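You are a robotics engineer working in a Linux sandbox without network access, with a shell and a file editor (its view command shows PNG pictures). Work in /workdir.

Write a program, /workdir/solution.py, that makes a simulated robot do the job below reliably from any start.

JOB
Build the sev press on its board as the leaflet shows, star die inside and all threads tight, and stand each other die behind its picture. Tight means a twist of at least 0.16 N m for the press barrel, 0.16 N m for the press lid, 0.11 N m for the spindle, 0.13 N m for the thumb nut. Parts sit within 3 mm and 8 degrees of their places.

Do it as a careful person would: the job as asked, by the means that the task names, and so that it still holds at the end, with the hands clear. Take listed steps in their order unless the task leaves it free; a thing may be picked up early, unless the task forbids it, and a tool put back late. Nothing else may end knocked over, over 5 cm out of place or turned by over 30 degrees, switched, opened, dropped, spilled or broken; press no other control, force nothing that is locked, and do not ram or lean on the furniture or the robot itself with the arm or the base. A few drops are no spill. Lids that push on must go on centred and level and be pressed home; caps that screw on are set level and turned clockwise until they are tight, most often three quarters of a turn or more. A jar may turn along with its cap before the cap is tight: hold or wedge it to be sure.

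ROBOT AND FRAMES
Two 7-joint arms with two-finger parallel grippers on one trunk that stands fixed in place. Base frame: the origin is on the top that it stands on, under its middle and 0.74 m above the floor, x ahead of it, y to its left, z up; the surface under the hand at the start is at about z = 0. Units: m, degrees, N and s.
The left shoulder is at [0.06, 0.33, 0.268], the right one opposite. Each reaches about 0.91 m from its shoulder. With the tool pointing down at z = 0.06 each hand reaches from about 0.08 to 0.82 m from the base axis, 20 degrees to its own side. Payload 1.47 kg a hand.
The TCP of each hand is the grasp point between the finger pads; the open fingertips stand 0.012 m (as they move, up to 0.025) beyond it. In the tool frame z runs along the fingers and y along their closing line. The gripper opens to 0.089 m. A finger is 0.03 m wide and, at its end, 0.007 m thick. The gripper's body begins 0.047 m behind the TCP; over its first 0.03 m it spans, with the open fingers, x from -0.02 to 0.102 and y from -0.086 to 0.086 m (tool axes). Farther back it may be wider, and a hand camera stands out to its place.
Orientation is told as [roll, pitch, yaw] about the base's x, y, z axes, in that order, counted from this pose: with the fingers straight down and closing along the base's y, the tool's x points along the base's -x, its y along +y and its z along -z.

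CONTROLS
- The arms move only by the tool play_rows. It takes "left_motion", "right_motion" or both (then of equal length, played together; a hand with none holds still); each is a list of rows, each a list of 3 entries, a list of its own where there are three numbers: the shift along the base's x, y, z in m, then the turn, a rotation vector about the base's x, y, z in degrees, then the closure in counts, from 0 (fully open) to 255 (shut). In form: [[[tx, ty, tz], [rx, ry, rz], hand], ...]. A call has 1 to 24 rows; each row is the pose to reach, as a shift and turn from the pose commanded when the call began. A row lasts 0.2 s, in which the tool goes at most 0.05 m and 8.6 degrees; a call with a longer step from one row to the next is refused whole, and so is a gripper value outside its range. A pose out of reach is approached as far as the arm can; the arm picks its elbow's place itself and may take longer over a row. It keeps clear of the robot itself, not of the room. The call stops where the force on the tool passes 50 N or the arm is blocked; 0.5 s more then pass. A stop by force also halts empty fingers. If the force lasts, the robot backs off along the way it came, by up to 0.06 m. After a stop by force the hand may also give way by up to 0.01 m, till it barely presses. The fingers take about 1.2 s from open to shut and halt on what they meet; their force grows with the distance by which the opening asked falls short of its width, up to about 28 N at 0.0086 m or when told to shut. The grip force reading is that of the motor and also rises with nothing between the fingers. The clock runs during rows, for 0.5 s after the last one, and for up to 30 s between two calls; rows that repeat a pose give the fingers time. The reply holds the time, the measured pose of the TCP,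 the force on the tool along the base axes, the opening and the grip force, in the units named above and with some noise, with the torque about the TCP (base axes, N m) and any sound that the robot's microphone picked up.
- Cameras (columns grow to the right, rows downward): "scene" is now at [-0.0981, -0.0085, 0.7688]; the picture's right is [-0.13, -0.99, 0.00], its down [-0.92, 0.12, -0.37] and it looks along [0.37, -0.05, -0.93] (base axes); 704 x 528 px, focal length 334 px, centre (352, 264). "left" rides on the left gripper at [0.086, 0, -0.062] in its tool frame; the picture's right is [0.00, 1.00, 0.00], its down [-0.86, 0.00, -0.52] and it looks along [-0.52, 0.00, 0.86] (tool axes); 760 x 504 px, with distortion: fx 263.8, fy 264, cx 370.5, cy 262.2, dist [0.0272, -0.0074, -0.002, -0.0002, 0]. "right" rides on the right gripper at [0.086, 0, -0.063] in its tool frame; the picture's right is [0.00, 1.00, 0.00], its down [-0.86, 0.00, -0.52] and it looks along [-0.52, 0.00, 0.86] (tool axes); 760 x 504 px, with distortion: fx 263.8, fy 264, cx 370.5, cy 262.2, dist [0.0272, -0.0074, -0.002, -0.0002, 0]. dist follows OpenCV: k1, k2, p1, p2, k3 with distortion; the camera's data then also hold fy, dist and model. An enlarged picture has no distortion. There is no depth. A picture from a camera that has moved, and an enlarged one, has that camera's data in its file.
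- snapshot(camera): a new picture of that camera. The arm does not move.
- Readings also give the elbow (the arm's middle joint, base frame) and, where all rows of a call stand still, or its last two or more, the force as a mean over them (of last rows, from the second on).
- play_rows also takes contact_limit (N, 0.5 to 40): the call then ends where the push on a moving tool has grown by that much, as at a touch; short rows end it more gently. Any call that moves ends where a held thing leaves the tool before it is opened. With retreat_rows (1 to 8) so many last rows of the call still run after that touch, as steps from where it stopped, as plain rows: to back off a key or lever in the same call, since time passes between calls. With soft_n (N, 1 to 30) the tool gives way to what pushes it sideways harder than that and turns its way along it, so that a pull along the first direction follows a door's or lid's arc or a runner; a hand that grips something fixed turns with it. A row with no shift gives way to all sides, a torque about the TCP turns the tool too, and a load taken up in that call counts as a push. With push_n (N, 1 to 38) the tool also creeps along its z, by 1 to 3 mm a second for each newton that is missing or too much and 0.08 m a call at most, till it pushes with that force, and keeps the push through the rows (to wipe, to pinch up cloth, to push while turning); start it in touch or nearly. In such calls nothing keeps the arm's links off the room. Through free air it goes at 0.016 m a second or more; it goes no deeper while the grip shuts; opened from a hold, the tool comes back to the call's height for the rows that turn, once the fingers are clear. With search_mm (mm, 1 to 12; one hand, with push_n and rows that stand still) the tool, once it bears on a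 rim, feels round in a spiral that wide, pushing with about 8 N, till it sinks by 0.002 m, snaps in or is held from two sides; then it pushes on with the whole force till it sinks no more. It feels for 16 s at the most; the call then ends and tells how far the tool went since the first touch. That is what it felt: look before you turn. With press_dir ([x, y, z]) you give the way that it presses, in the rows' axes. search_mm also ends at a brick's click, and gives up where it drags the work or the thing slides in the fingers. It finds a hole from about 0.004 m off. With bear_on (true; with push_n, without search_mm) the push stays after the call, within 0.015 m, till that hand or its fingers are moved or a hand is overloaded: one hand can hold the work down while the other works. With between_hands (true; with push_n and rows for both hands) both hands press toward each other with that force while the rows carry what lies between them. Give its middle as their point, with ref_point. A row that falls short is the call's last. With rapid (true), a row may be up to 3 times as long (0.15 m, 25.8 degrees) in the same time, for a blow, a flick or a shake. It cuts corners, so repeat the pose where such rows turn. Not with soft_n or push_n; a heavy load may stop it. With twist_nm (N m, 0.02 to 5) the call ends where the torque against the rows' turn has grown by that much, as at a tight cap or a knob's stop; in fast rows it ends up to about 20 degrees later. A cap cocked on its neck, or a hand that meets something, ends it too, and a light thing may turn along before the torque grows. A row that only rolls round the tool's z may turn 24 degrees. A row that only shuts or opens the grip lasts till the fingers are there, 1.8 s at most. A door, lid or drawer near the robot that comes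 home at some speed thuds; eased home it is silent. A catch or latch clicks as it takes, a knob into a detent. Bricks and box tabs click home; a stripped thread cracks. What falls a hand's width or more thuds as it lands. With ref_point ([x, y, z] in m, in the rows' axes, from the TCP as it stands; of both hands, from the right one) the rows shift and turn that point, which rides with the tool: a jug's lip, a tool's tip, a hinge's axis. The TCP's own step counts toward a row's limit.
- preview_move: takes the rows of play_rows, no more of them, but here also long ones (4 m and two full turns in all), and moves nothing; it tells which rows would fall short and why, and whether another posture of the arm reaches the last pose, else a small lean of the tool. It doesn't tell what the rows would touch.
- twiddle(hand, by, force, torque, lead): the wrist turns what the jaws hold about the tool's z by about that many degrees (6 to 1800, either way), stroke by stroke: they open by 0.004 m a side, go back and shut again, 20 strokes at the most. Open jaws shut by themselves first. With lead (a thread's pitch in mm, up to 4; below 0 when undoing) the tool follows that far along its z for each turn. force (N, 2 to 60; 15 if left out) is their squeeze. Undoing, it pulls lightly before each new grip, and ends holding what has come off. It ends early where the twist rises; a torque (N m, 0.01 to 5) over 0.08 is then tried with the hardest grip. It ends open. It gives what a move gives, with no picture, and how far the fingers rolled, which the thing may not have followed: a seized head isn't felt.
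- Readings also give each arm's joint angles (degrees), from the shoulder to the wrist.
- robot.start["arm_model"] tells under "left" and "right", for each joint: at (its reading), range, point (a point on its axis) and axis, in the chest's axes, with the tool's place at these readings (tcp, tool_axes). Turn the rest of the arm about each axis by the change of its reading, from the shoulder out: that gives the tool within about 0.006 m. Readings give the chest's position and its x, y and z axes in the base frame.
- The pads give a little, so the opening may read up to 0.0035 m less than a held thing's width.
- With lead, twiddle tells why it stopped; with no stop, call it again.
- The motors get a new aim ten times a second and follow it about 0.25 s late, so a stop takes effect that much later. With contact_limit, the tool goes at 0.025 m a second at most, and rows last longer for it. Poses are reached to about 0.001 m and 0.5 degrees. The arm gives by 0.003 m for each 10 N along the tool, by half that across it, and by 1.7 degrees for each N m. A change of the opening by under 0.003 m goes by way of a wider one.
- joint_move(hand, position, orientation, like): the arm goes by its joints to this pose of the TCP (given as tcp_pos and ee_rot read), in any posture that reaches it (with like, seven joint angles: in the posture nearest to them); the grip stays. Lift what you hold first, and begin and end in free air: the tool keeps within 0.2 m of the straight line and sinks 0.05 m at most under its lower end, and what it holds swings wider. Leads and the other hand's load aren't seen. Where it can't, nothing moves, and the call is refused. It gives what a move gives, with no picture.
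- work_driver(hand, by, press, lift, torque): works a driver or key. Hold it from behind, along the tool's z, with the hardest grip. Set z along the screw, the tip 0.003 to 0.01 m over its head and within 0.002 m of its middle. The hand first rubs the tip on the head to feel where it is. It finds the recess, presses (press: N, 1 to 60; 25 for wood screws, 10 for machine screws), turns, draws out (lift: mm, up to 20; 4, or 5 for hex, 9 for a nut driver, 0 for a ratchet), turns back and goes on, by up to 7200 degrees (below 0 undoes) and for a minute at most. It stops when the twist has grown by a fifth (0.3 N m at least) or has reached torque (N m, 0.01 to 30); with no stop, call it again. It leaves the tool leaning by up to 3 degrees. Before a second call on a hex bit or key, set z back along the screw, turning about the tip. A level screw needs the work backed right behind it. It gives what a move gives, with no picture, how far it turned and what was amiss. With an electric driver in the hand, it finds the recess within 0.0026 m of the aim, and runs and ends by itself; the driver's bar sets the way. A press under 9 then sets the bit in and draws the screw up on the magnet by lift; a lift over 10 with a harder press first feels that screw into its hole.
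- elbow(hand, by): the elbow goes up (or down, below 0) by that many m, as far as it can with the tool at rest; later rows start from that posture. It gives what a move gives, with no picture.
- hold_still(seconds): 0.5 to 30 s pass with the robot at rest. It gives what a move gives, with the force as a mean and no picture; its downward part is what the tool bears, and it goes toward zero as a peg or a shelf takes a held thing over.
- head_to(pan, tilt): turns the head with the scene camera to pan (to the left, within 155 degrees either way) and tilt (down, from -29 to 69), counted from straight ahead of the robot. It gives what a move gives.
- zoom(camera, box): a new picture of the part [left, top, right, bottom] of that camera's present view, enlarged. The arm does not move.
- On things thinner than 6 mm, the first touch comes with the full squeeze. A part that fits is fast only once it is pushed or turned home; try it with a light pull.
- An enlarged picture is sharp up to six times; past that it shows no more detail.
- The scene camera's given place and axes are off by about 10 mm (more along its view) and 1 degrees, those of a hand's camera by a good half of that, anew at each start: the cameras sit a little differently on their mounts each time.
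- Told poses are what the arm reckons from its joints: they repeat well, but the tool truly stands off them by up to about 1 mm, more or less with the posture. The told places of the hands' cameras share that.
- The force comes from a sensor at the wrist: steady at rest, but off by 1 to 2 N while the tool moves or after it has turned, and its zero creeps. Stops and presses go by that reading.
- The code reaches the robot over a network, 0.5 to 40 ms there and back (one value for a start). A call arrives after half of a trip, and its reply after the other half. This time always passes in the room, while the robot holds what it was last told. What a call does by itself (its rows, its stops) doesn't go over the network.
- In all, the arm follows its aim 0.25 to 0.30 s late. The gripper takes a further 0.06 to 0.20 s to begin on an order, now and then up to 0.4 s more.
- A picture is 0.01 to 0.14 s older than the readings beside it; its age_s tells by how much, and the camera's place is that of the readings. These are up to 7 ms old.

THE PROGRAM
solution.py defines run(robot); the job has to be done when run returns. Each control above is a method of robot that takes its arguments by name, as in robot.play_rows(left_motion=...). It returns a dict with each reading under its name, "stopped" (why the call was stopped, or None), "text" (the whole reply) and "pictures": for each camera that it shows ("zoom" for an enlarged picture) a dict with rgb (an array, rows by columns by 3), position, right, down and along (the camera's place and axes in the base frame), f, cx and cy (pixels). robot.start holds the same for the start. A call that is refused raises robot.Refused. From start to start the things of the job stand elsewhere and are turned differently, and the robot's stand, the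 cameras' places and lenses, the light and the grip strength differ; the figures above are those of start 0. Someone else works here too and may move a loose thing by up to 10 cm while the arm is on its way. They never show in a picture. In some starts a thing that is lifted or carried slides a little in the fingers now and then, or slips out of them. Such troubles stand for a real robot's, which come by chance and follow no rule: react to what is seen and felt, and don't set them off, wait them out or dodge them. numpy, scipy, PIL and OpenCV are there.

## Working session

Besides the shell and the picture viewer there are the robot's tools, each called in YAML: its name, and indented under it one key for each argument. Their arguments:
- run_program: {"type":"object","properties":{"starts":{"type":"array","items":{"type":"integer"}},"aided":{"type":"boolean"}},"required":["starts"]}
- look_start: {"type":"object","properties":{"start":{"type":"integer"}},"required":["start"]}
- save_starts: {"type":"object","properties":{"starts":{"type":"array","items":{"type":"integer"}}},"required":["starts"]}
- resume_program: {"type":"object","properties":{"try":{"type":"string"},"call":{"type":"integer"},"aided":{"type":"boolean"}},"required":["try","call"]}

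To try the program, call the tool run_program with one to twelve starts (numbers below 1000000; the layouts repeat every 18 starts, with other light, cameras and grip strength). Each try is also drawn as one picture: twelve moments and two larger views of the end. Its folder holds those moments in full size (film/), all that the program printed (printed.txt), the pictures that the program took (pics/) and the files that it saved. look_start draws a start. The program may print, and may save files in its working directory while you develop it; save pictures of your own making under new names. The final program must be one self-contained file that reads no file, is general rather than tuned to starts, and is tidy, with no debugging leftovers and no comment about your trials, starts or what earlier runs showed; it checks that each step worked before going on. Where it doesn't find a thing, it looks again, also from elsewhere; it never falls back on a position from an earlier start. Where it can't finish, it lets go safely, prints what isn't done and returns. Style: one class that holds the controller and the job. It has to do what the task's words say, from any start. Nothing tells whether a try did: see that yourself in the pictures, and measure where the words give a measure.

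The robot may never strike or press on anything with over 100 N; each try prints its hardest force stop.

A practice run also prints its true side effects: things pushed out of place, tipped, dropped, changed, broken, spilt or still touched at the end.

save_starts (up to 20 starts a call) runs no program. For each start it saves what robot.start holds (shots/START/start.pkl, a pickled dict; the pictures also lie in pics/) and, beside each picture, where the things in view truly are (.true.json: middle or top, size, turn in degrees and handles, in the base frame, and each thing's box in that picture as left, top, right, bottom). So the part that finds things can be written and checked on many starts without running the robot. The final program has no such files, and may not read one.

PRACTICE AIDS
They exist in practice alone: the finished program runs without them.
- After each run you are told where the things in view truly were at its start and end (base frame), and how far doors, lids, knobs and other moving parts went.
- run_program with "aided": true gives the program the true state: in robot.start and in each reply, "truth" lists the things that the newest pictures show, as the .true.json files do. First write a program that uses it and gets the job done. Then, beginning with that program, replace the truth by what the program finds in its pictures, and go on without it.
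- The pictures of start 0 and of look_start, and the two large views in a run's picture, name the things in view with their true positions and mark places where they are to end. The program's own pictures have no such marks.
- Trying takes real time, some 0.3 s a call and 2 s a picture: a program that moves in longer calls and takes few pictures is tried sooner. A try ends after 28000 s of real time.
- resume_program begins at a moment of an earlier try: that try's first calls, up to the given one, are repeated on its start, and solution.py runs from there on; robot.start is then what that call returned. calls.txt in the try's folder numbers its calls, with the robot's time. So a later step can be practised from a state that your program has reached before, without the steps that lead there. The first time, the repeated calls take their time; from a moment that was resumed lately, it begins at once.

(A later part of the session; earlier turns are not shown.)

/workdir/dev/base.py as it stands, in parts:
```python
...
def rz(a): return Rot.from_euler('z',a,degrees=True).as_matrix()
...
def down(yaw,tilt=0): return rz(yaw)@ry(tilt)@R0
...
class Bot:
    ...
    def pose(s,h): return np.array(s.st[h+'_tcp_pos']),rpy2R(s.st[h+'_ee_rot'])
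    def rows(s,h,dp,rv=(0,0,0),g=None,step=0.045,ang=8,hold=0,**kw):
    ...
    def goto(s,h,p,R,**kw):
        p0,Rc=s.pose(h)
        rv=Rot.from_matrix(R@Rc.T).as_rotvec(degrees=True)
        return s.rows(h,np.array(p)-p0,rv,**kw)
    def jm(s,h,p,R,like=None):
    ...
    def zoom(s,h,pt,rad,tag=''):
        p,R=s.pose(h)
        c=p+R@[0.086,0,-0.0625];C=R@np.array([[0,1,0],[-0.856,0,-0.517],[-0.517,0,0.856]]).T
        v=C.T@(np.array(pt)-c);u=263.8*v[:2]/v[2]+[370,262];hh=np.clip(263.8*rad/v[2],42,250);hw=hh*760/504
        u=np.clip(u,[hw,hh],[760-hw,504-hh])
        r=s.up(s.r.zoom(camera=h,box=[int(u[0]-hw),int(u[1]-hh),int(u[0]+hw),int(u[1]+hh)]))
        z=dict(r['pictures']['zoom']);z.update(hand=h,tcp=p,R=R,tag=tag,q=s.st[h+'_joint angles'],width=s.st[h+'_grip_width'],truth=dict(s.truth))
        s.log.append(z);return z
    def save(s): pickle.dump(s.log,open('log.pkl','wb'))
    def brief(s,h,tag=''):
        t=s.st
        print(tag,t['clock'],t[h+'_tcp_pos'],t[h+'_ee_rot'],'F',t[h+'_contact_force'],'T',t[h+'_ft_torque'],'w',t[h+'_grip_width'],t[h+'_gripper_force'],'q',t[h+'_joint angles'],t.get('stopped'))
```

run_program:
  starts: [0]
  aided: true

```text
start 0: the program ran to its end; ended at 59 s after 48 calls; force stops 0; side effects: none; picture: runs/004_start0/film.png
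truly, at the start (base frame, m): press board middle [0.193, -0.095, 0.012], turned -89.0 degrees; die ring middle [0.334, 0.004, 0.01], turned -114.0 degrees; fine die middle [0.301, -0.31, 0.029], turned -90.0 degrees; coarse die middle [0.181, -0.31, 0.029], turned -90.0 degrees; ribbon die middle [0.361, -0.311, 0.029], turned -90.0 degrees; three hole die middle [0.241, -0.31, 0.029], turned -90.0 degrees; star die middle [0.261, -0.462, 0.026], turned -81.0 degrees; piston middle [0.417, 0.103, 0.037], turned 88.0 degrees; cross handle middle [0.134, 0.084, 0.008], turned 19.0 degrees; press barrel middle [0.285, 0.353, 0.048], turned 51.0 degrees; press lid middle [0.037, 0.183, 0.014], turned 149.0 degrees; spindle middle [0.34, -0.449, 0.062], turned -81.0 degrees; thumb nut middle [0.258, 0.127, 0.01], turned -106.0 degrees; sev press leaflet middle [0.524, -0.153, 0.133], turned -93.0 degrees; die holder middle [0.271, -0.31, 0.009], turned -90.0 degrees; parts holder middle [0.301, -0.455, 0.02], turned -81.0 degrees
truly, at the end (base frame, m): press board middle [0.193, -0.095, 0.012], turned -89.0 degrees; die ring middle [0.334, 0.004, 0.01], turned -114.0 degrees; fine die middle [0.301, -0.31, 0.029], turned -90.0 degrees; coarse die middle [0.181, -0.31, 0.029], turned -90.0 degrees; ribbon die middle [0.361, -0.311, 0.029], turned -90.0 degrees; three hole die middle [0.241, -0.31, 0.029], turned -90.0 degrees; star die middle [0.261, -0.462, 0.026], turned -81.0 degrees; piston middle [0.417, 0.103, 0.037], turned 88.0 degrees; cross handle middle [0.134, 0.084, 0.008], turned 19.0 degrees; press barrel middle [0.285, 0.353, 0.048], turned 51.0 degrees; press lid middle [0.037, 0.183, 0.014], turned 149.0 degrees; spindle middle [0.34, -0.449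, 0.062], turned -81.0 degrees; thumb nut middle [0.258, 0.127, 0.01], turned -106.0 degrees; die holder middle [0.271, -0.31, 0.009], turned -90.0 degrees; parts holder middle [0.301, -0.455, 0.02], turned -81.0 degrees; sev press leaflet middle [0.524, -0.153, 0.133], turned -93.0 degrees
2, -1.1, -0.4] T [0.14, -0.08, 0.0] w 0.0888 0.1 q [72.3, -15.4, -6.4, 155.6, -2.8, 39.7, -22.0] None
pocket 26.6 [0.1931, -0.0296, 0.1051] [0.0, -0.1, 179.9] F [-0.2, -1.3, -0.6] T [0.16, -0.1, 0.0] w 0.0888 0.0 q [60.7, -15.4, 5.6, 155.3, 2.4, 40.0, 64.4] None
pocket 29.6 [0.1932, -0.0307, 0.1034] [0.1, -0.1, 100.1] F [-0.2, -0.7, -0.5] T [0.08, -0.09, 0.0] w 0.0888 0.0 q [50.6, -15.8, 16.0, 155.6, 7.0, 39.8, 140.6] None
jm right [ 0.271 -0.31   0.159] [  5. -54.   0. 169.   0.  65.   5.] [5.3, -54.3, 0.0, 169.6, 0.1, 64.6, 5.5] None
holder 34.4 [0.271, -0.31, 0.159] [-0.1, 0.1, 179.8] F [-0.2, -1.2, -0.6] T [0.14, -0.1, 0.0] w 0.0888 0.1 q [5.3, -54.3, 0.0, 169.6, 0.1, 64.6, 5.5] None
dies 35.8 [0.3007, -0.3105, 0.1191] [0.0, 0.1, -179.7] F [-0.7, -1.2, -0.5] T [0.14, -0.17, -0.01] w 0.0888 0.1 q [5.0, -39.7, -0.4, 169.8, -0.3, 49.9, 4.6] None
dies 37.0 [0.2906, -0.3094, 0.0984] [-0.1, -0.3, 179.7] F [0.0, -0.9, -0.8] T [0.11, -0.08, 0.0] w 0.0888 0.0 q [5.1, -38.7, -0.1, 173.0, 0.0, 46.0, 5.2] None
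dies 40.3 [0.2415, -0.3101, 0.1097] [0.1, 0.3, 90.4] F [0.1, -1.0, -0.6] T [0.12, -0.03, 0.0] w 0.0888 0.1 q [-7.7, -62.4, 19.7, 179.5, 19.3, 62.9, 82.3] None
pholder 43.3 [0.3008, -0.4546, 0.1796] [0.2, -0.3, 89.8] F [0.0, -0.8, -0.5] T [0.09, -0.05, -0.01] w 0.0888 0.0 q [-26.5, -38.0, -1.0, 158.1, -0.5, 60.2, 63.1] None
spindle 44.6 [0.3404, -0.4491, 0.1578] [0.0, 0.2, 89.9] F [0.1, -1.2, -0.3] T [0.16, -0.04, -0.01] w 0.0888 0.0 q [-24.8, -27.8, 1.9, 155.3, 0.8, 52.4, 66.5] None
spindle 48.0 [0.34, -0.4493, 0.1566] [-0.1, 0.0, 179.9] F [0.0, -1.3, -0.8] T [0.16, -0.07, 0.0] w 0.0888 0.0 q [-8.0, -28.7, -15.0, 155.3, -8.9, 52.9, -15.8] None
spindle 51.4 [0.3398, -0.4493, 0.1568] [0.0, 0.1, -89.9] F [-0.1, -0.9, -0.4] T [0.12, -0.07, 0.0] w 0.0888 0.1 q [9.2, -32.4, -31.9, 154.8, -20.0, 55.2, -96.8] None
spindle 53.0 [0.3395, -0.348, 0.132] [0.0, -0.1, -90.0] F [0.0, -1.0, -0.5] T [0.13, -0.05, 0.0] w 0.0888 0.1 q [16.2, -32.5, -21.0, 161.6, -14.7, 50.1, -82.2] None
spindle 54.6 [0.3405, -0.3691, 0.0827] [0.0, -20.1, -89.9] F [0.1, -0.8, -0.5] T [0.07, -0.04, -0.01] w 0.0888 0.1 q [9.8, -19.3, -7.2, 163.8, -34.8, 42.0, -59.6] None
star 57.1 [0.2611, -0.4626, 0.1361] [-0.2, -0.4, -90.0] F [-0.3, -1.3, -0.2] T [0.17, -0.09, 0.01] w 0.0888 0.1 q [0.2, -49.8, -35.4, 166.6, -30.8, 61.2, -98.5] None
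star 58.7 [0.2613, -0.3621, 0.0858] [0.1, -20.0, -90.4] F [-0.3, -1.2, -0.5] T [0.13, -0.1, 0.02] w 0.0888 0.1 q [12.6, -42.8, -4.9, 177.9, -29.7, 52.1, -60.6] None
```

```bash
cd /workdir; d=$(ls -d runs/* | tail -1); cat $d/printed.txt | cut -c1-300; cat > dev/mont.py <<'E'
import sys,pickle,cv2,numpy as np,glob
def mont(ims,out,cols=2,scale=1.0):
    ims=[cv2.resize(i,(int(760*scale),int(505*scale)),interpolation=cv2.INTER_AREA) for i in ims]
    while len(ims)%cols: ims.append(ims[0]*0)
    cv2.imwrite(out,np.vstack([np.hstack(ims[i:i+cols]) for i in range(0,len(ims),cols)])[...,::-1])
if __name__=='__main__':
    d=glob.glob('/workdir/runs/%03d_*'%int(sys.argv[1]))[0]
    L=pickle.load(open(d+'/log.pkl','rb'))
    idx=eval(sys.argv[2]);ims=[]
    for i in idx:
        im=L[i]['rgb'].copy();cv2.putText(im,f"{i} {L[i]['tag']}",(5,25),0,0.8,(255,255,0),2);ims.append(im)
    mont(ims,'/workdir/pics/m.png',int(sys.argv[3]) if len(sys.argv)>3 else 2,float(sys.argv[4]) if len(sys.argv)>4 else 1)
E
python3 dev/mont.py 4 "[0,1,4,5,8,10,11,12,14]" 3 0.62
```

```text
jm left [0.3  0.45 0.3 ] [-27. -42.   0. 141.   0.  82. -27.] [-27.3, -41.9, 0.4, 140.4, 0.3, 81.8, -26.8] None
jm right [ 0.193 -0.095  0.194] [ 60. -40.   0. 157.   0.  63.   0.] [60.4, -39.7, 0.2, 156.7, 0.0, 62.9, 0.6] None
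board 7.0 [0.1928, -0.0947, 0.1942] [0.1, 0.2, -120.1] F [-0.2, -1.0, -0.6] T [0.1, -0.11, 0.0] w 0.0888 0.0 q [60.4, -39.7, 0.2, 156.7, 0.0, 62.9, 0.6] None
board 9.6 [0.1935, -0.0954, 0.1938] [-0.1, -0.1, 179.9] F [-0.3, -1.3, -0.8] T [0.16, -0.12, 0.0] w 0.0888 0.0 q [47.1, -40.5, 12.1, 156.5, 8.9, 63.6, 52.4] None
board 12.2 [0.1929, -0.0952, 0.1933] [0.1, -0.1, 120.2] F [0.1, -1.1, -0.8] T [0.13, -0.05, 0.0] w 0.0888 0.0 q [33.7, -43.3, 24.1, 156.1, 18.1, 65.8, 103.9] None
pics 13.7 [0.1925, -0.1551, 0.1044] [-0.1, 0.1, 119.9] F [-0.2, -1.2, -0.3] T [0.15, -0.09, 0.0] w 0.0888 0.1 q [34.9, -47.0, 23.1, 174.2, 21.1, 52.3, 98.0] None
pics 16.3 [0.1932, -0.1546, 0.1043] [0.0, -0.1, -179.9] F [-0.4, -1.3, -0.9] T [0.16, -0.13, 0.0] w 0.0888 0.0 q [45.7, -44.5, 9.1, 174.6, 8.4, 49.9, 46.8] None
pics 18.9 [0.1935, -0.1547, 0.1043] [-0.1, 0.1, -119.9] F [0.1, -1.3, -0.5] T [0.17, -0.04, 0.0] w 0.0888 0.1 q [56.6, -44.3, -5.1, 174.7, -4.6, 49.5, -4.2] None
pics 21.5 [0.1927, -0.1551, 0.1035] [-0.1, -0.1, -60.3] F [-0.1, -0.9, -0.5] T [0.12, -0.05, 0.0] w 0.0888 0.1 q [66.6, -45.4, -17.6, 174.4, -16.2, 50.9, -55.3] None
pocket 23.3 [0.1925, -0.0304, 0.1038] [0.1, 0.0, -89.7] F [-0.2, -1.1, -0.4] T [0.14, -0.08, 0.0] w 0.0888 0.1 q [72.3, -15.4, -6.4, 155.6, -2.8, 39.7, -22.0] None
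pocket 26.6 [0.1931, -0.0296, 0.1051] [0.0, -0.1, 179.9] F [-0.2, -1.3, -0.6] T [0.16, -0.1, 0.0] w 0.0888 0.0 q [60.7, -15.4, 5.6, 155.3, 2.4, 40.0, 64.4] None
pocket 29.6 [0.1932, -0.0307, 0.1034] [0.1, -0.1, 100.1] F [-0.2, -0.7, -0.5] T [0.08, -0.09, 0.0] w 0.0888 0.0 q [50.6, -15.8, 16.0, 155.6, 7.0, 39.8, 140.6] None
jm right [ 0.271 -0.31   0.159] [  5. -54.   0. 169.   0.  65.   5.] [5.3, -54.3, 0.0, 169.6, 0.1, 64.6, 5.5] None
holder 34.4 [0.271, -0.31, 0.159] [-0.1, 0.1, 179.8] F [-0.2, -1.2, -0.6] T [0.14, -0.1, 0.0] w 0.0888 0.1 q [5.3, -54.3, 0.0, 169.6, 0.1, 64.6, 5.5] None
dies 35.8 [0.3007, -0.3105, 0.1191] [0.0, 0.1, -179.7] F [-0.7, -1.2, -0.5] T [0.14, -0.17, -0.01] w 0.0888 0.1 q [5.0, -39.7, -0.4, 169.8, -0.3, 49.9, 4.6] None
dies 37.0 [0.2906, -0.3094, 0.0984] [-0.1, -0.3, 179.7] F [0.0, -0.9, -0.8] T [0.11, -0.08, 0.0] w 0.0888 0.0 q [5.1, -38.7, -0.1, 173.0, 0.0, 46.0, 5.2] None
dies 40.3 [0.2415, -0.3101, 0.1097] [0.1, 0.3, 90.4] F [0.1, -1.0, -0.6] T [0.12, -0.03, 0.0] w 0.0888 0.1 q [-7.7, -62.4, 19.7, 179.5, 19.3, 62.9, 82.3] None
pholder 43.3 [0.3008, -0.4546, 0.1796] [0.2, -0.3, 89.8] F [0.0, -0.8, -0.5] T [0.09, -0.05, -0.01] w 0.0888 0.0 q [-26.5, -38.0, -1.0, 158.1, -0.5, 60.2, 63.1] None
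spindle 44.6 [0.3404, -0.4491, 0.1578] [0.0, 0.2, 89.9] F [0.1, -1.2, -0.3] T [0.16, -0.04, -0.01] w 0.0888 0.0 q [-24.8, -27.8, 1.9, 155.3, 0.8, 52.4, 66.5] None
spindle 48.0 [0.34, -0.4493, 0.1566] [-0.1, 0.0, 179.9] F [0.0, -1.3, -0.8] T [0.16, -0.07, 0.0] w 0.0888 0.0 q [-8.0, -28.7, -15.0, 155.3, -8.9, 52.9, -15.8] None
spindle 51.4 [0.3398, -0.4493, 0.1568] [0.0, 0.1, -89.9] F [-0.1, -0.9, -0.4] T [0.12, -0.07, 0.0] w 0.0888 0.1 q [9.2, -32.4, -31.9, 154.8, -20.0, 55.2, -96.8] None
spindle 53.0 [0.3395, -0.348, 0.132] [0.0, -0.1, -90.0] F [0.0, -1.0, -0.5] T [0.13, -0.05, 0.0] w 0.0888 0.1 q [16.2, -32.5, -21.0, 161.6, -14.7, 50.1, -82.2] None
spindle 54.6 [0.3405, -0.3691, 0.0827] [0.0, -20.1, -89.9] F [0.1, -0.8, -0.5] T [0.07, -0.04, -0.01] w 0.0888 0.1 q [9.8, -19.3, -7.2, 163.8, -34.8, 42.0, -59.6] None
star 57.1 [0.2611, -0.4626, 0.1361] [-0.2, -0.4, -90.0] F [-0.3, -1.3, -0.2] T [0.17, -0.09, 0.01] w 0.0888 0.1 q [0.2, -49.8, -35.4, 166.6, -30.8, 61.2, -98.5] None
star 58.7 [0.2613, -0.3621, 0.0858] [0.1, -20.0, -90.4] F [-0.3, -1.2, -0.5] T [0.13, -0.1, 0.02] w 0.0888 0.1 q [12.6, -42.8, -4.9, 177.9, -29.7, 52.1, -60.6] None
```

View /workdir/pics/m.png

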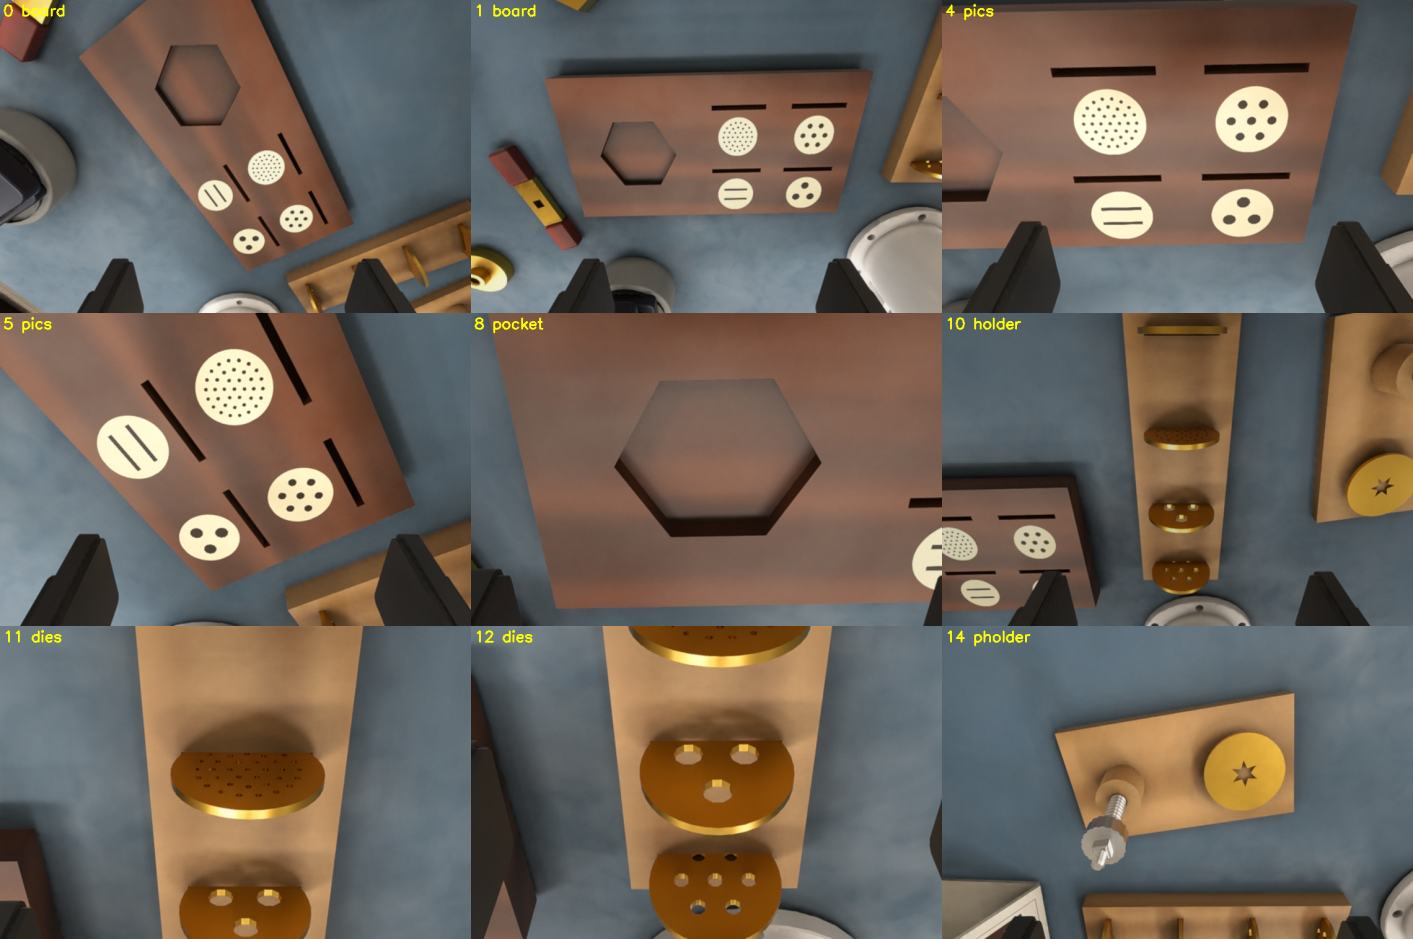

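```bash
cd /workdir; python3 dev/mont.py 4 "[13,15,16,18,19,21]" 3 0.62; cat > solution.py <<'E'
import sys; sys.path.insert(0,'/workdir/dev')
from base import *
def run(robot):
    sys.stdout=open('out.txt','w',buffering=1)
    b=Bot(robot); T={k:np.array(v['centre']) for k,v in b.truth.items()}
    def view(h,name,pt,yaw,up,rad,back=0.0,tilt=0,jm=False):
        R=down(yaw,tilt); p=np.array(pt)+[0,0,up]-back*(rz(yaw)@[1,0,0])
        if jm: b.jm(h,p,R)
        else:
            b.goto(h,p,R,hold=2)
        b.brief(h,name); b.zoom(h,pt,rad,name)
    B=T['press board']+[0,0,0.012]
    b.jm('right',[0.3,-0.45,0.3],down(180))
    for i,(yaw,up) in enumerate([(180,.2),(120,.17),(60,.17)]):
        view('left','board',B,yaw,up,0.14,jm=i==0)
    for yaw in (60,120,180,240):
        view('left','pics',B+[0,-0.06,0],yaw,0.1,0.075)
    for name,rad,up in [('die ring',.04,.06),('cross handle',.05,.06),('press lid',.04,.06),('thumb nut',.02,.05),('piston',.05,.08),('press barrel',.06,.08)]:
        b.rows('left',[0,0,0.22-b.pose('left')[0][2]])
        pt=T[name]
        b.jm('left',[pt[0],pt[1],0.22],down(100))
        for yaw in (100,170,240):
            view('left',name,pt,yaw,up,rad)
        view('left',name,pt,240,up+0.05,rad,back=-0.08)
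        view('left',name,pt,240,up,rad,back=0.04,tilt=-15)
    b.save()
E
```

```text
(no output)
```

View /workdir/pics/m.png

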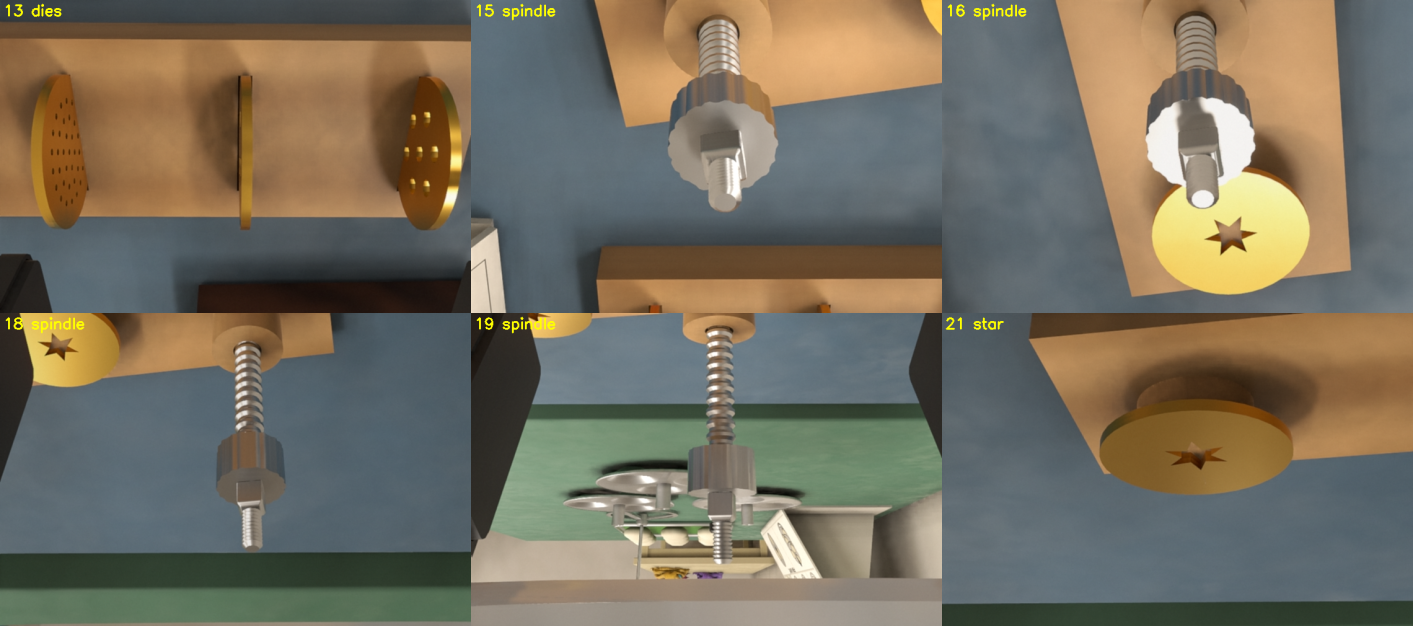

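run_program:
  starts: [15]
  aided: true

```text
start 15: the program ran to its end; ended at 115 s after 87 calls; force stops 0; side effects: none; picture: runs/005_start15/film.png
truly, at the start (base frame, m): press board middle [0.328, 0.104, 0.012], turned -91.0 degrees; die ring middle [0.367, 0.528, 0.01], turned -133.0 degrees; fine die middle [0.32, -0.097, 0.029], turned -75.0 degrees; coarse die middle [0.204, -0.128, 0.029], turned -75.0 degrees; ribbon die middle [0.378, -0.082, 0.029], turned -75.0 degrees; three hole die middle [0.262, -0.113, 0.029], turned -75.0 degrees; star die middle [0.334, -0.281, 0.026], turned -86.0 degrees; piston middle [0.454, 0.213, 0.037], turned -16.0 degrees; cross handle middle [0.495, 0.436, 0.008], turned -169.0 degrees; press barrel middle [0.266, 0.323, 0.048], turned 93.0 degrees; press lid middle [0.388, 0.308, 0.014], turned -172.0 degrees; spindle middle [0.414, -0.276, 0.062], turned -86.0 degrees; thumb nut middle [0.181, 0.173, 0.01], turned 11.0 degrees; die holder middle [0.291, -0.105, 0.009], turned -75.0 degrees; parts holder middle [0.374, -0.278, 0.02], turned -86.0 degrees; sev press leaflet middle [0.653, 0.112, 0.133], turned -85.0 degrees
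truly, at the end (base frame, m): press board middle [0.328, 0.104, 0.012], turned -91.0 degrees; die ring middle [0.367, 0.528, 0.01], turned -133.0 degrees; fine die middle [0.32, -0.097, 0.029], turned -75.0 degrees; coarse die middle [0.204, -0.128, 0.029], turned -75.0 degrees; ribbon die middle [0.378, -0.082, 0.029], turned -75.0 degrees; three hole die middle [0.262, -0.113, 0.029], turned -75.0 degrees; star die middle [0.334, -0.281, 0.026], turned -86.0 degrees; piston middle [0.454, 0.213, 0.037], turned -16.0 degrees; cross handle middle [0.495, 0.436, 0.008], turned -169.0 degrees; press barrel middle [0.266, 0.323, 0.048], turned 93.0 degrees; press lid middle [0.388, 0.308, 0.014], turned -172.0 degrees; spindle middle [0.414, -0.276, 0.062], turned -86.0 degrees; thumb nut middle [0.181, 0.173, 0.01], turned 11.0 degrees; parts holder middle [0.374, -0.278, 0.02], turned -86.0 degrees; sev press leaflet middle [0.653, 0.112, 0.133], turned -85.0 degrees
```

```bash
cd /workdir; python3 dev/mont.py 5 "[7,10,12,15,17,20,22,26,27,31,32,35]" 3 0.62; grep jm runs/005*/out.txt
```

```text
jm right [ 0.3  -0.45  0.3 ] [-27. -42.   0. 141.   0.  82. -27.] [-27.3, -42.3, 0.3, 140.7, 0.6, 81.6, -27.1] None
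jm left [0.328 0.104 0.224] [ 40. -23.   0. 140.   0.  63.  40.] [39.0, -22.8, 1.1, 140.0, 0.3, 62.8, 39.8] None
jm left [0.367 0.528 0.22 ] [ -33.  -20.    0.  138.    0.   62. -113.] [-30.5, -19.6, -2.3, 138.0, -0.7, 61.6, -112.3] None
jm left [0.495 0.436 0.22 ] [-14.  -4.   0. 122.   0.  61. -94.] [-19.4, -3.4, 5.6, 122.1, 0.4, 61.4, -93.9] None
jm left [0.388 0.308 0.22 ] [  4. -27.   0. 144.   0.  63. -76.] [4.9, -27.5, -1.0, 144.3, -0.3, 63.0, -76.1] None
jm left [0.181 0.173 0.22 ] [ 52. -60.   0. 162.   0.  79. -28.] [52.7, -60.3, -0.1, 161.7, -0.3, 78.6, -27.5] None
jm left [0.454 0.213 0.22 ] [ 17. -11.   0. 130.   0.  61. -63.] [16.8, -10.3, -0.2, 129.3, -0.1, 61.2, -63.1] None
jm left [0.266 0.323 0.22 ] [  2. -58.   0. 161.   0.  77. -78.] [3.2, -58.2, -1.1, 161.0, -0.8, 77.2, -77.4] None
```

View /workdir/pics/m.png

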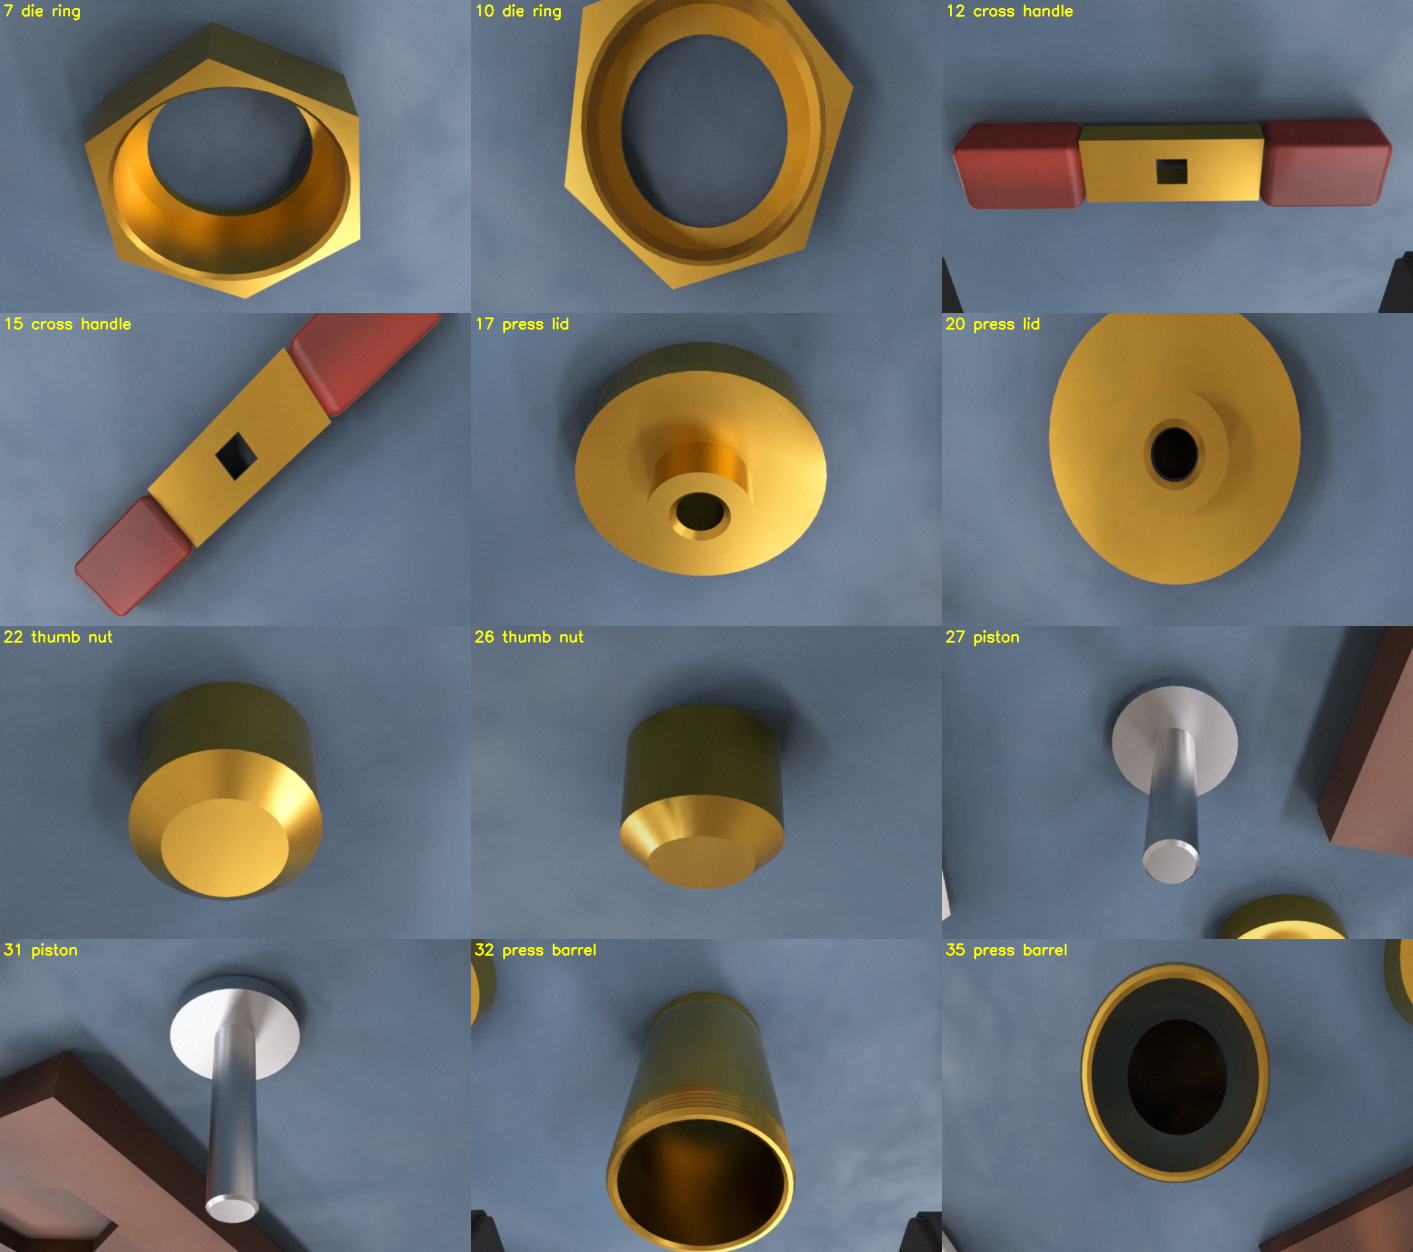

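```bash
cd /workdir; cat > dev/vis.py <<'E'
import numpy as np, cv2, pickle, glob
from scipy.spatial.transform import Rotation as Rot
from scipy.optimize import least_squares
from base import *
np.set_printoptions(precision=4,suppress=True,linewidth=200)
def load(n): return pickle.load(open(glob.glob('/workdir/runs/%03d_*'%n)[0]+'/log.pkl','rb'))
def cam(v,cal=np.zeros(6)):
    C=np.array([v['right'],v['down'],v['along']]).T
    U,_,Vt=np.linalg.svd(C);C=U@Vt
    return np.array(v['position'])+C@cal[:3], C@Rot.from_rotvec(cal[3:6]).as_matrix()
def proj(v,cal,X):
    P,C=cam(v,cal);x=(X-P)@C
    return x[...,:2]/x[...,2:]*v['f']+[v['cx']-.5,v['cy']-.5]
def backp(v,cal,u,z):
    P,C=cam(v,cal);u=np.asarray(u,float)
    d=np.concatenate([(u-[v['cx']-.5,v['cy']-.5])/v['f'],np.ones(u.shape[:-1]+(1,))],-1)@C.T
    return P+d*((z-P[2])/d[...,2:])
def circle(c,r,n=48,a0=0,a1=360):
    a=np.radians(a0+(a1-a0)*(np.arange(n)+.5)/n);e=np.c_[np.cos(a),np.sin(a),0*a]
    return np.c_[np.array(c)+r*e,-e[:,1],e[:,0],0*a]
def line(a,b,n=10,m=0.08):
    a=np.array(a,float);b=np.array(b,float);t=np.linspace(m,1-m,n)[:,None]
    return np.c_[a+(b-a)*t,np.tile((b-a)/np.linalg.norm(b-a),(n,1))]
def poly(P,n=10): return np.vstack([line(P[i],P[(i+1)%len(P)],n) for i in range(len(P))])
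def rect(c,a,b,n=10): return poly([np.array(c)+[sx*a/2,sy*b/2,0] for sx,sy in((-1,-1),(1,-1),(1,1),(-1,1))],n)
def hexa(c,af,n=10): return poly([np.array(c)+af/np.sqrt(3)*np.array([np.cos(a),np.sin(a),0]) for a in np.radians(np.arange(6)*60)],n)
def place(E,x,y,yaw,z=0):
    R=rz(yaw);return np.c_[E[:,:3]@R.T+[x,y,z],E[:,3:]@R.T]
def find(v,cal,E,reach):
    if 'sm' not in v: v['sm']=cv2.GaussianBlur(np.sqrt(v['rgb'].astype(np.float32))*16,(0,0),0.8)
    u=proj(v,cal,E[:,:3]);t=proj(v,cal,E[:,:3]+1e-4*E[:,3:])-u;t/=np.linalg.norm(t,axis=1)[:,None]+1e-12
    n=np.c_[t[:,1],-t[:,0]];s=np.arange(-reach-1.5,reach+1.6,0.5)
    prof=0
    for k in(-2,0,2):
        q=(u[:,None]+n[:,None]*s[None,:,None]+k*t[:,None]).astype(np.float32)
        prof=prof+cv2.remap(v['sm'],q[...,0],q[...,1],cv2.INTER_LINEAR,borderMode=cv2.BORDER_REPLICATE)/3
    g=np.linalg.norm(prof[:,2:]-prof[:,:-2],axis=2);s=s[1:-1]
    pk=(g[:,1:-1]>=g[:,:-2])&(g[:,1:-1]>=g[:,2:])
    sc=np.where(pk,np.sqrt(g[:,1:-1])*np.exp(-0.5*(s[1:-1]/reach)**2),0)
    i=sc.argmax(1)+1;r=np.arange(len(u));a,b,c=g[r,i-1],g[r,i],g[r,i+1]
    d=s[i]+0.25*(a-c)/np.minimum(a-2*b+c,-1e-6)
    H,W=v['rgb'].shape[:2]
    ok=(sc.max(1)>0)&(b>3)&(u[:,0]>3)&(u[:,0]<W-4)&(u[:,1]>3)&(u[:,1]<H-4)
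    return u+n*d[:,None],n,ok
def fit(views,model,x0,scale,reaches=(20,12,8,5,3,3),prior=None):
    """model(x,i,v)->(cal,E)"""
    x=np.array(x0,float);scale=np.array(scale,float);free=scale>0
    for reach in reaches:
        M=[find(v,*model(x,i,v),reach) for i,v in enumerate(views)]
        def res(y):
            xx=x.copy();xx[free]+=y*scale[free];out=[]
            for i,v in enumerate(views):
                cal,E=model(xx,i,v);q,n,ok=M[i]
                out.append(((proj(v,cal,E[:,:3])-q)*n).sum(1)[ok])
            out.append(((xx-x0)[free]/scale[free])*(prior or 0.1))
            return np.concatenate(out)
        r=least_squares(res,np.zeros(free.sum()),loss='cauchy',f_scale=max(0.5,reach/6),max_nfev=15)
        x[free]+=r.x*scale[free]
    return x,np.median(np.abs(r.fun)),np.mean(np.abs(r.fun)<1)
def draw(v,cal,E,col=(0,255,0)):
    im=v['rgb'].copy()
    for p in proj(v,cal,E[:,:3]):
        if np.abs(p).max()<5000: cv2.circle(im,(int(p[0]*16),int(p[1]*16)),20,col,-1,cv2.LINE_AA,4)
    return im
E
cat > dev/m1.py <<'E'
from vis import *
from mont import mont
L=load(4)
v=L[1];g=cv2.cvtColor(v['rgb'],cv2.COLOR_RGB2GRAY)
def cents(v):
    g=v['rgb'][...,1]
    cs,_=cv2.findContours((g>200).astype(np.uint8),cv2.RETR_EXTERNAL,cv2.CHAIN_APPROX_NONE)
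    out=[]
    for c in cs:
        if cv2.contourArea(c)>1000:
            X=backp(v,np.zeros(6),c[:,0],0.024)[:,:2]
            e=cv2.fitEllipse((X*1000).astype(np.float32))
            if abs(e[1][0]-e[1][1])<2: out.append((*(rz(89)@(np.r_[e[0],0]-[193,-95,0]))[:2],*e[1]))
    return np.array(out)
for i in(0,1,2,4): print(cents(L[i]))
xs=np.arange(-140,140,.25)/1000;ys=np.arange(75,-75,-.25)/1000
G=np.stack(np.meshgrid(xs,ys),-1);G=np.concatenate([G,G[...,:1]*0+0.024],-1)@rz(-89).T+[.193,-.095,0]
u=proj(v,np.zeros(6),G).astype(np.float32)
cv2.imwrite('/workdir/pics/m.png',cv2.remap(v['rgb'],u[...,0],u[...,1],1)[...,::-1])
E
cd dev; python3 m1.py
```

```text
[[ 89.1731 -37.6398  31.8817  32.2501]
 [ 88.8116  17.6797  31.834   32.2419]
 [ 24.1801 -37.7013  32.3049  32.4234]
 [ 24.0583  17.7205  32.2591  32.4186]]
[[ 26.1673 -39.6151  32.0696  32.3857]
 [ 90.9728 -39.3099  31.8194  32.1946]
 [ 26.1306  15.7679  32.2944  32.4362]
 [ 90.8959  15.9579  32.0198  32.293 ]]
[[ 25.1446 -42.2549  32.4832  32.6091]
 [ 25.0413  13.0642  32.61    32.6422]
 [ 90.1764 -42.0619  32.4031  32.5809]
 [ 90.1727  13.1687  32.5019  32.7044]]
[[ 28.5388 -37.2506  32.1753  32.3913]
 [ 92.4318 -36.776   31.8857  32.1589]
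 [ 28.5272  17.2852  32.254   32.3948]
 [ 92.3986  17.5418  32.0455  32.1698]]
```

View /workdir/pics/m.png

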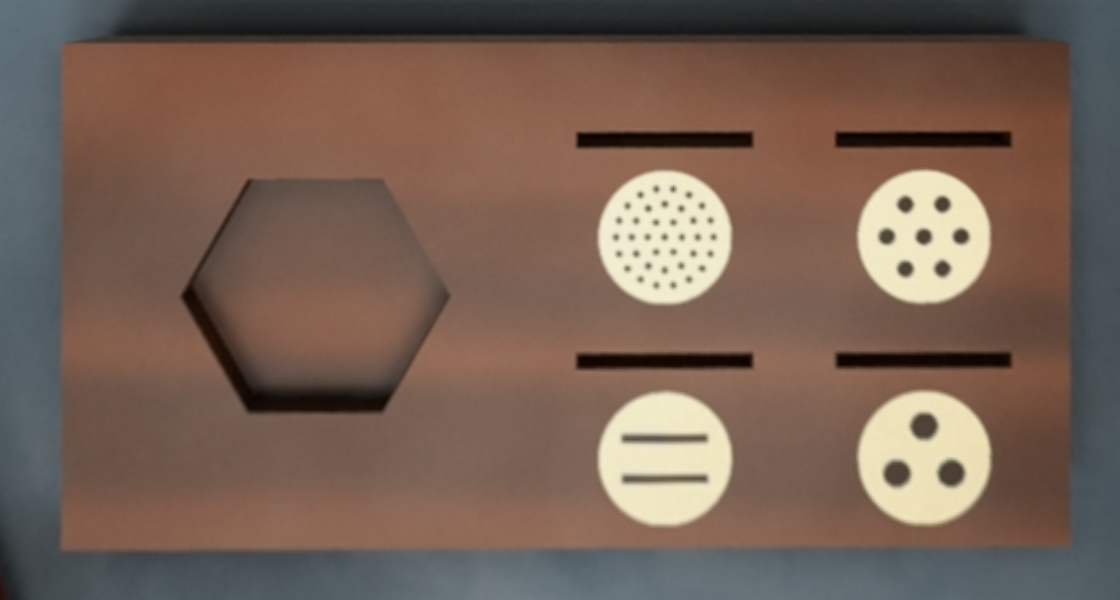

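```bash
cd /workdir/dev; cat > m2.py <<'E'
from vis import *
from mont import mont
def board(d,v=None):
    x1,x2,y1,y2,r,sy,sl,sw,hx,hy,af,L,W=d/1000;z=0.024
    E=[rect([0,0,z],L,W,20),hexa([hx,hy,z],af,8)]
    for x in(x1,x2):
        for y in(y1,y2): E+=[circle([x,y,z],r,24),rect([x,y+sy,z],sl,sw,5)]
    return np.vstack(E)
d0=np.array([25.5,92.3,15.1,-41.8,17.2,25,45.4,4.2,-64.5,0,59.7,260,130])
out={}
for run,n,b in((4,10,[.193,-.095,-89]),(5,7,[.328,.104,-91])):
    V=load(run)[:n]
    # init from discs
    def cents(v):
        cs,_=cv2.findContours((v['rgb'][...,1]>200).astype(np.uint8),cv2.RETR_EXTERNAL,cv2.CHAIN_APPROX_NONE)
        o=[]
        for c in cs:
            if cv2.contourArea(c)>600:
                e=cv2.fitEllipse((backp(v,np.zeros(6),c[:,0],0.024)[:,:2]*1000).astype(np.float32))
                if abs(e[1][0]-e[1][1])<2.5 and 28<e[1][0]<40: o.append(proj(v,np.zeros(6),np.r_[np.array(e[0])/1000,.024]))
        return o
    D=np.array([[x,y,24,0,0,0] for x in d0[:2] for y in d0[2:4]])/1000
    obs=[(v,u,np.linalg.norm(place(D,*b)[:,:3]-backp(v,np.zeros(6),u,.024),axis=1).argmin()) for v in V for u in cents(v)]
    r=least_squares(lambda x:np.concatenate([proj(v,x[:6],place(D,*x[6:])[k,:3])-u for v,u,k in obs]),np.r_[np.zeros(6),b],x_scale='jac')
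    print(r.x,np.std(r.fun))
    x0=np.r_[r.x,d0,np.zeros(3*n)]
    def model(x,i,v): return x[:6],place(board(x[9:22]),*x[6:9])+np.r_[x[22+3*i:25+3*i],0,0,0]
    x,e,f=fit(V,model,x0,np.r_[[.005]*3,[.01]*3,.005,.005,1,[1]*11,0,0,[0]*(3*n)],reaches=(8,5,3))
    print(x[:22],e,f)
    x,e,f=fit(V,model,x,np.r_[[.005]*3,[.01]*3,.005,.005,1,[1]*11,0,0,[2e-5]*(3*n)],reaches=(3,3),prior=0.3)
    print(x[:22],e,f);print(x[22:].reshape(-1,3).T*1000)
    out[run]=x[:6]
pickle.dump(out,open('cal.pkl','wb'))
E
time python3 m2.py
```

```text
[ -0.004    0.0022  -0.0066   0.0011   0.0051  -0.0002   0.1933  -0.0935 -88.7916] 0.43876233058570946
[ -0.004    0.0029  -0.0072   0.0031   0.0039   0.0033   0.1937  -0.0938 -89.0247  25.1201  92.1309  14.8806 -42.1669  17.2015  25.1077  45.2853   3.719  -64.8202   0.0481  60.0602 260.     130.    ] 0.36777452048675474 0.8524038461538461
[ -0.0043   0.0025  -0.007    0.0019   0.0055   0.0035   0.1937  -0.094  -88.996   25.0514  92.0654  14.875  -42.1551  17.1913  25.1286  45.4591   3.8076 -64.9289   0.0439  60.1856 260.     130.    ] 0.17622595170520683 0.9886363636363636
[[-0.044  -0.0071  0.0012 -0.0813  0.2858  0.0095  0.0115 -0.0103  0.0152  0.1476]
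 [ 0.1345 -0.125   0.0099  0.4463  0.3663  0.1785 -0.4321 -0.0008 -0.0152 -0.2696]
 [ 0.0083 -0.0088  0.3374  0.003   0.0071 -0.3095 -0.4526 -0.5753 -0.5761 -0.3875]]
[  0.0019  -0.0009   0.0095   0.0078  -0.0035  -0.0019   0.3283   0.1047 -91.1408] 0.24291292996060657
[  0.0022  -0.001    0.009    0.0065  -0.0049  -0.0012   0.3286   0.1043 -91.2069  24.9231  91.9591  14.8654 -42.1502  17.1824  25.1306  45.4721   3.8837 -64.8241   0.0319  60.0118 260.     130.    ] 0.2183266045411612 0.9949037372593431
[  0.0022  -0.0012   0.009    0.0062  -0.0053  -0.0011   0.3286   0.1043 -91.2202  24.9175  91.9596  14.8622 -42.1614  17.1907  25.1172  45.5086   3.8745 -64.8823   0.0178  60.0258 260.     130.    ] 0.15049926717876821 0.9955282280603689
[[-0.0067 -0.009   0.0208  0.0013 -0.0166 -0.0039  0.0239]
 [-0.0956  0.0436 -0.3565 -0.0264 -0.1266  0.0091  0.067 ]
 [-0.0976  0.0424  0.0092 -0.0033 -0.2289 -0.2226 -0.0013]]
real	0m48.070s
user	0m50.616s
sys	0m0.239s
```

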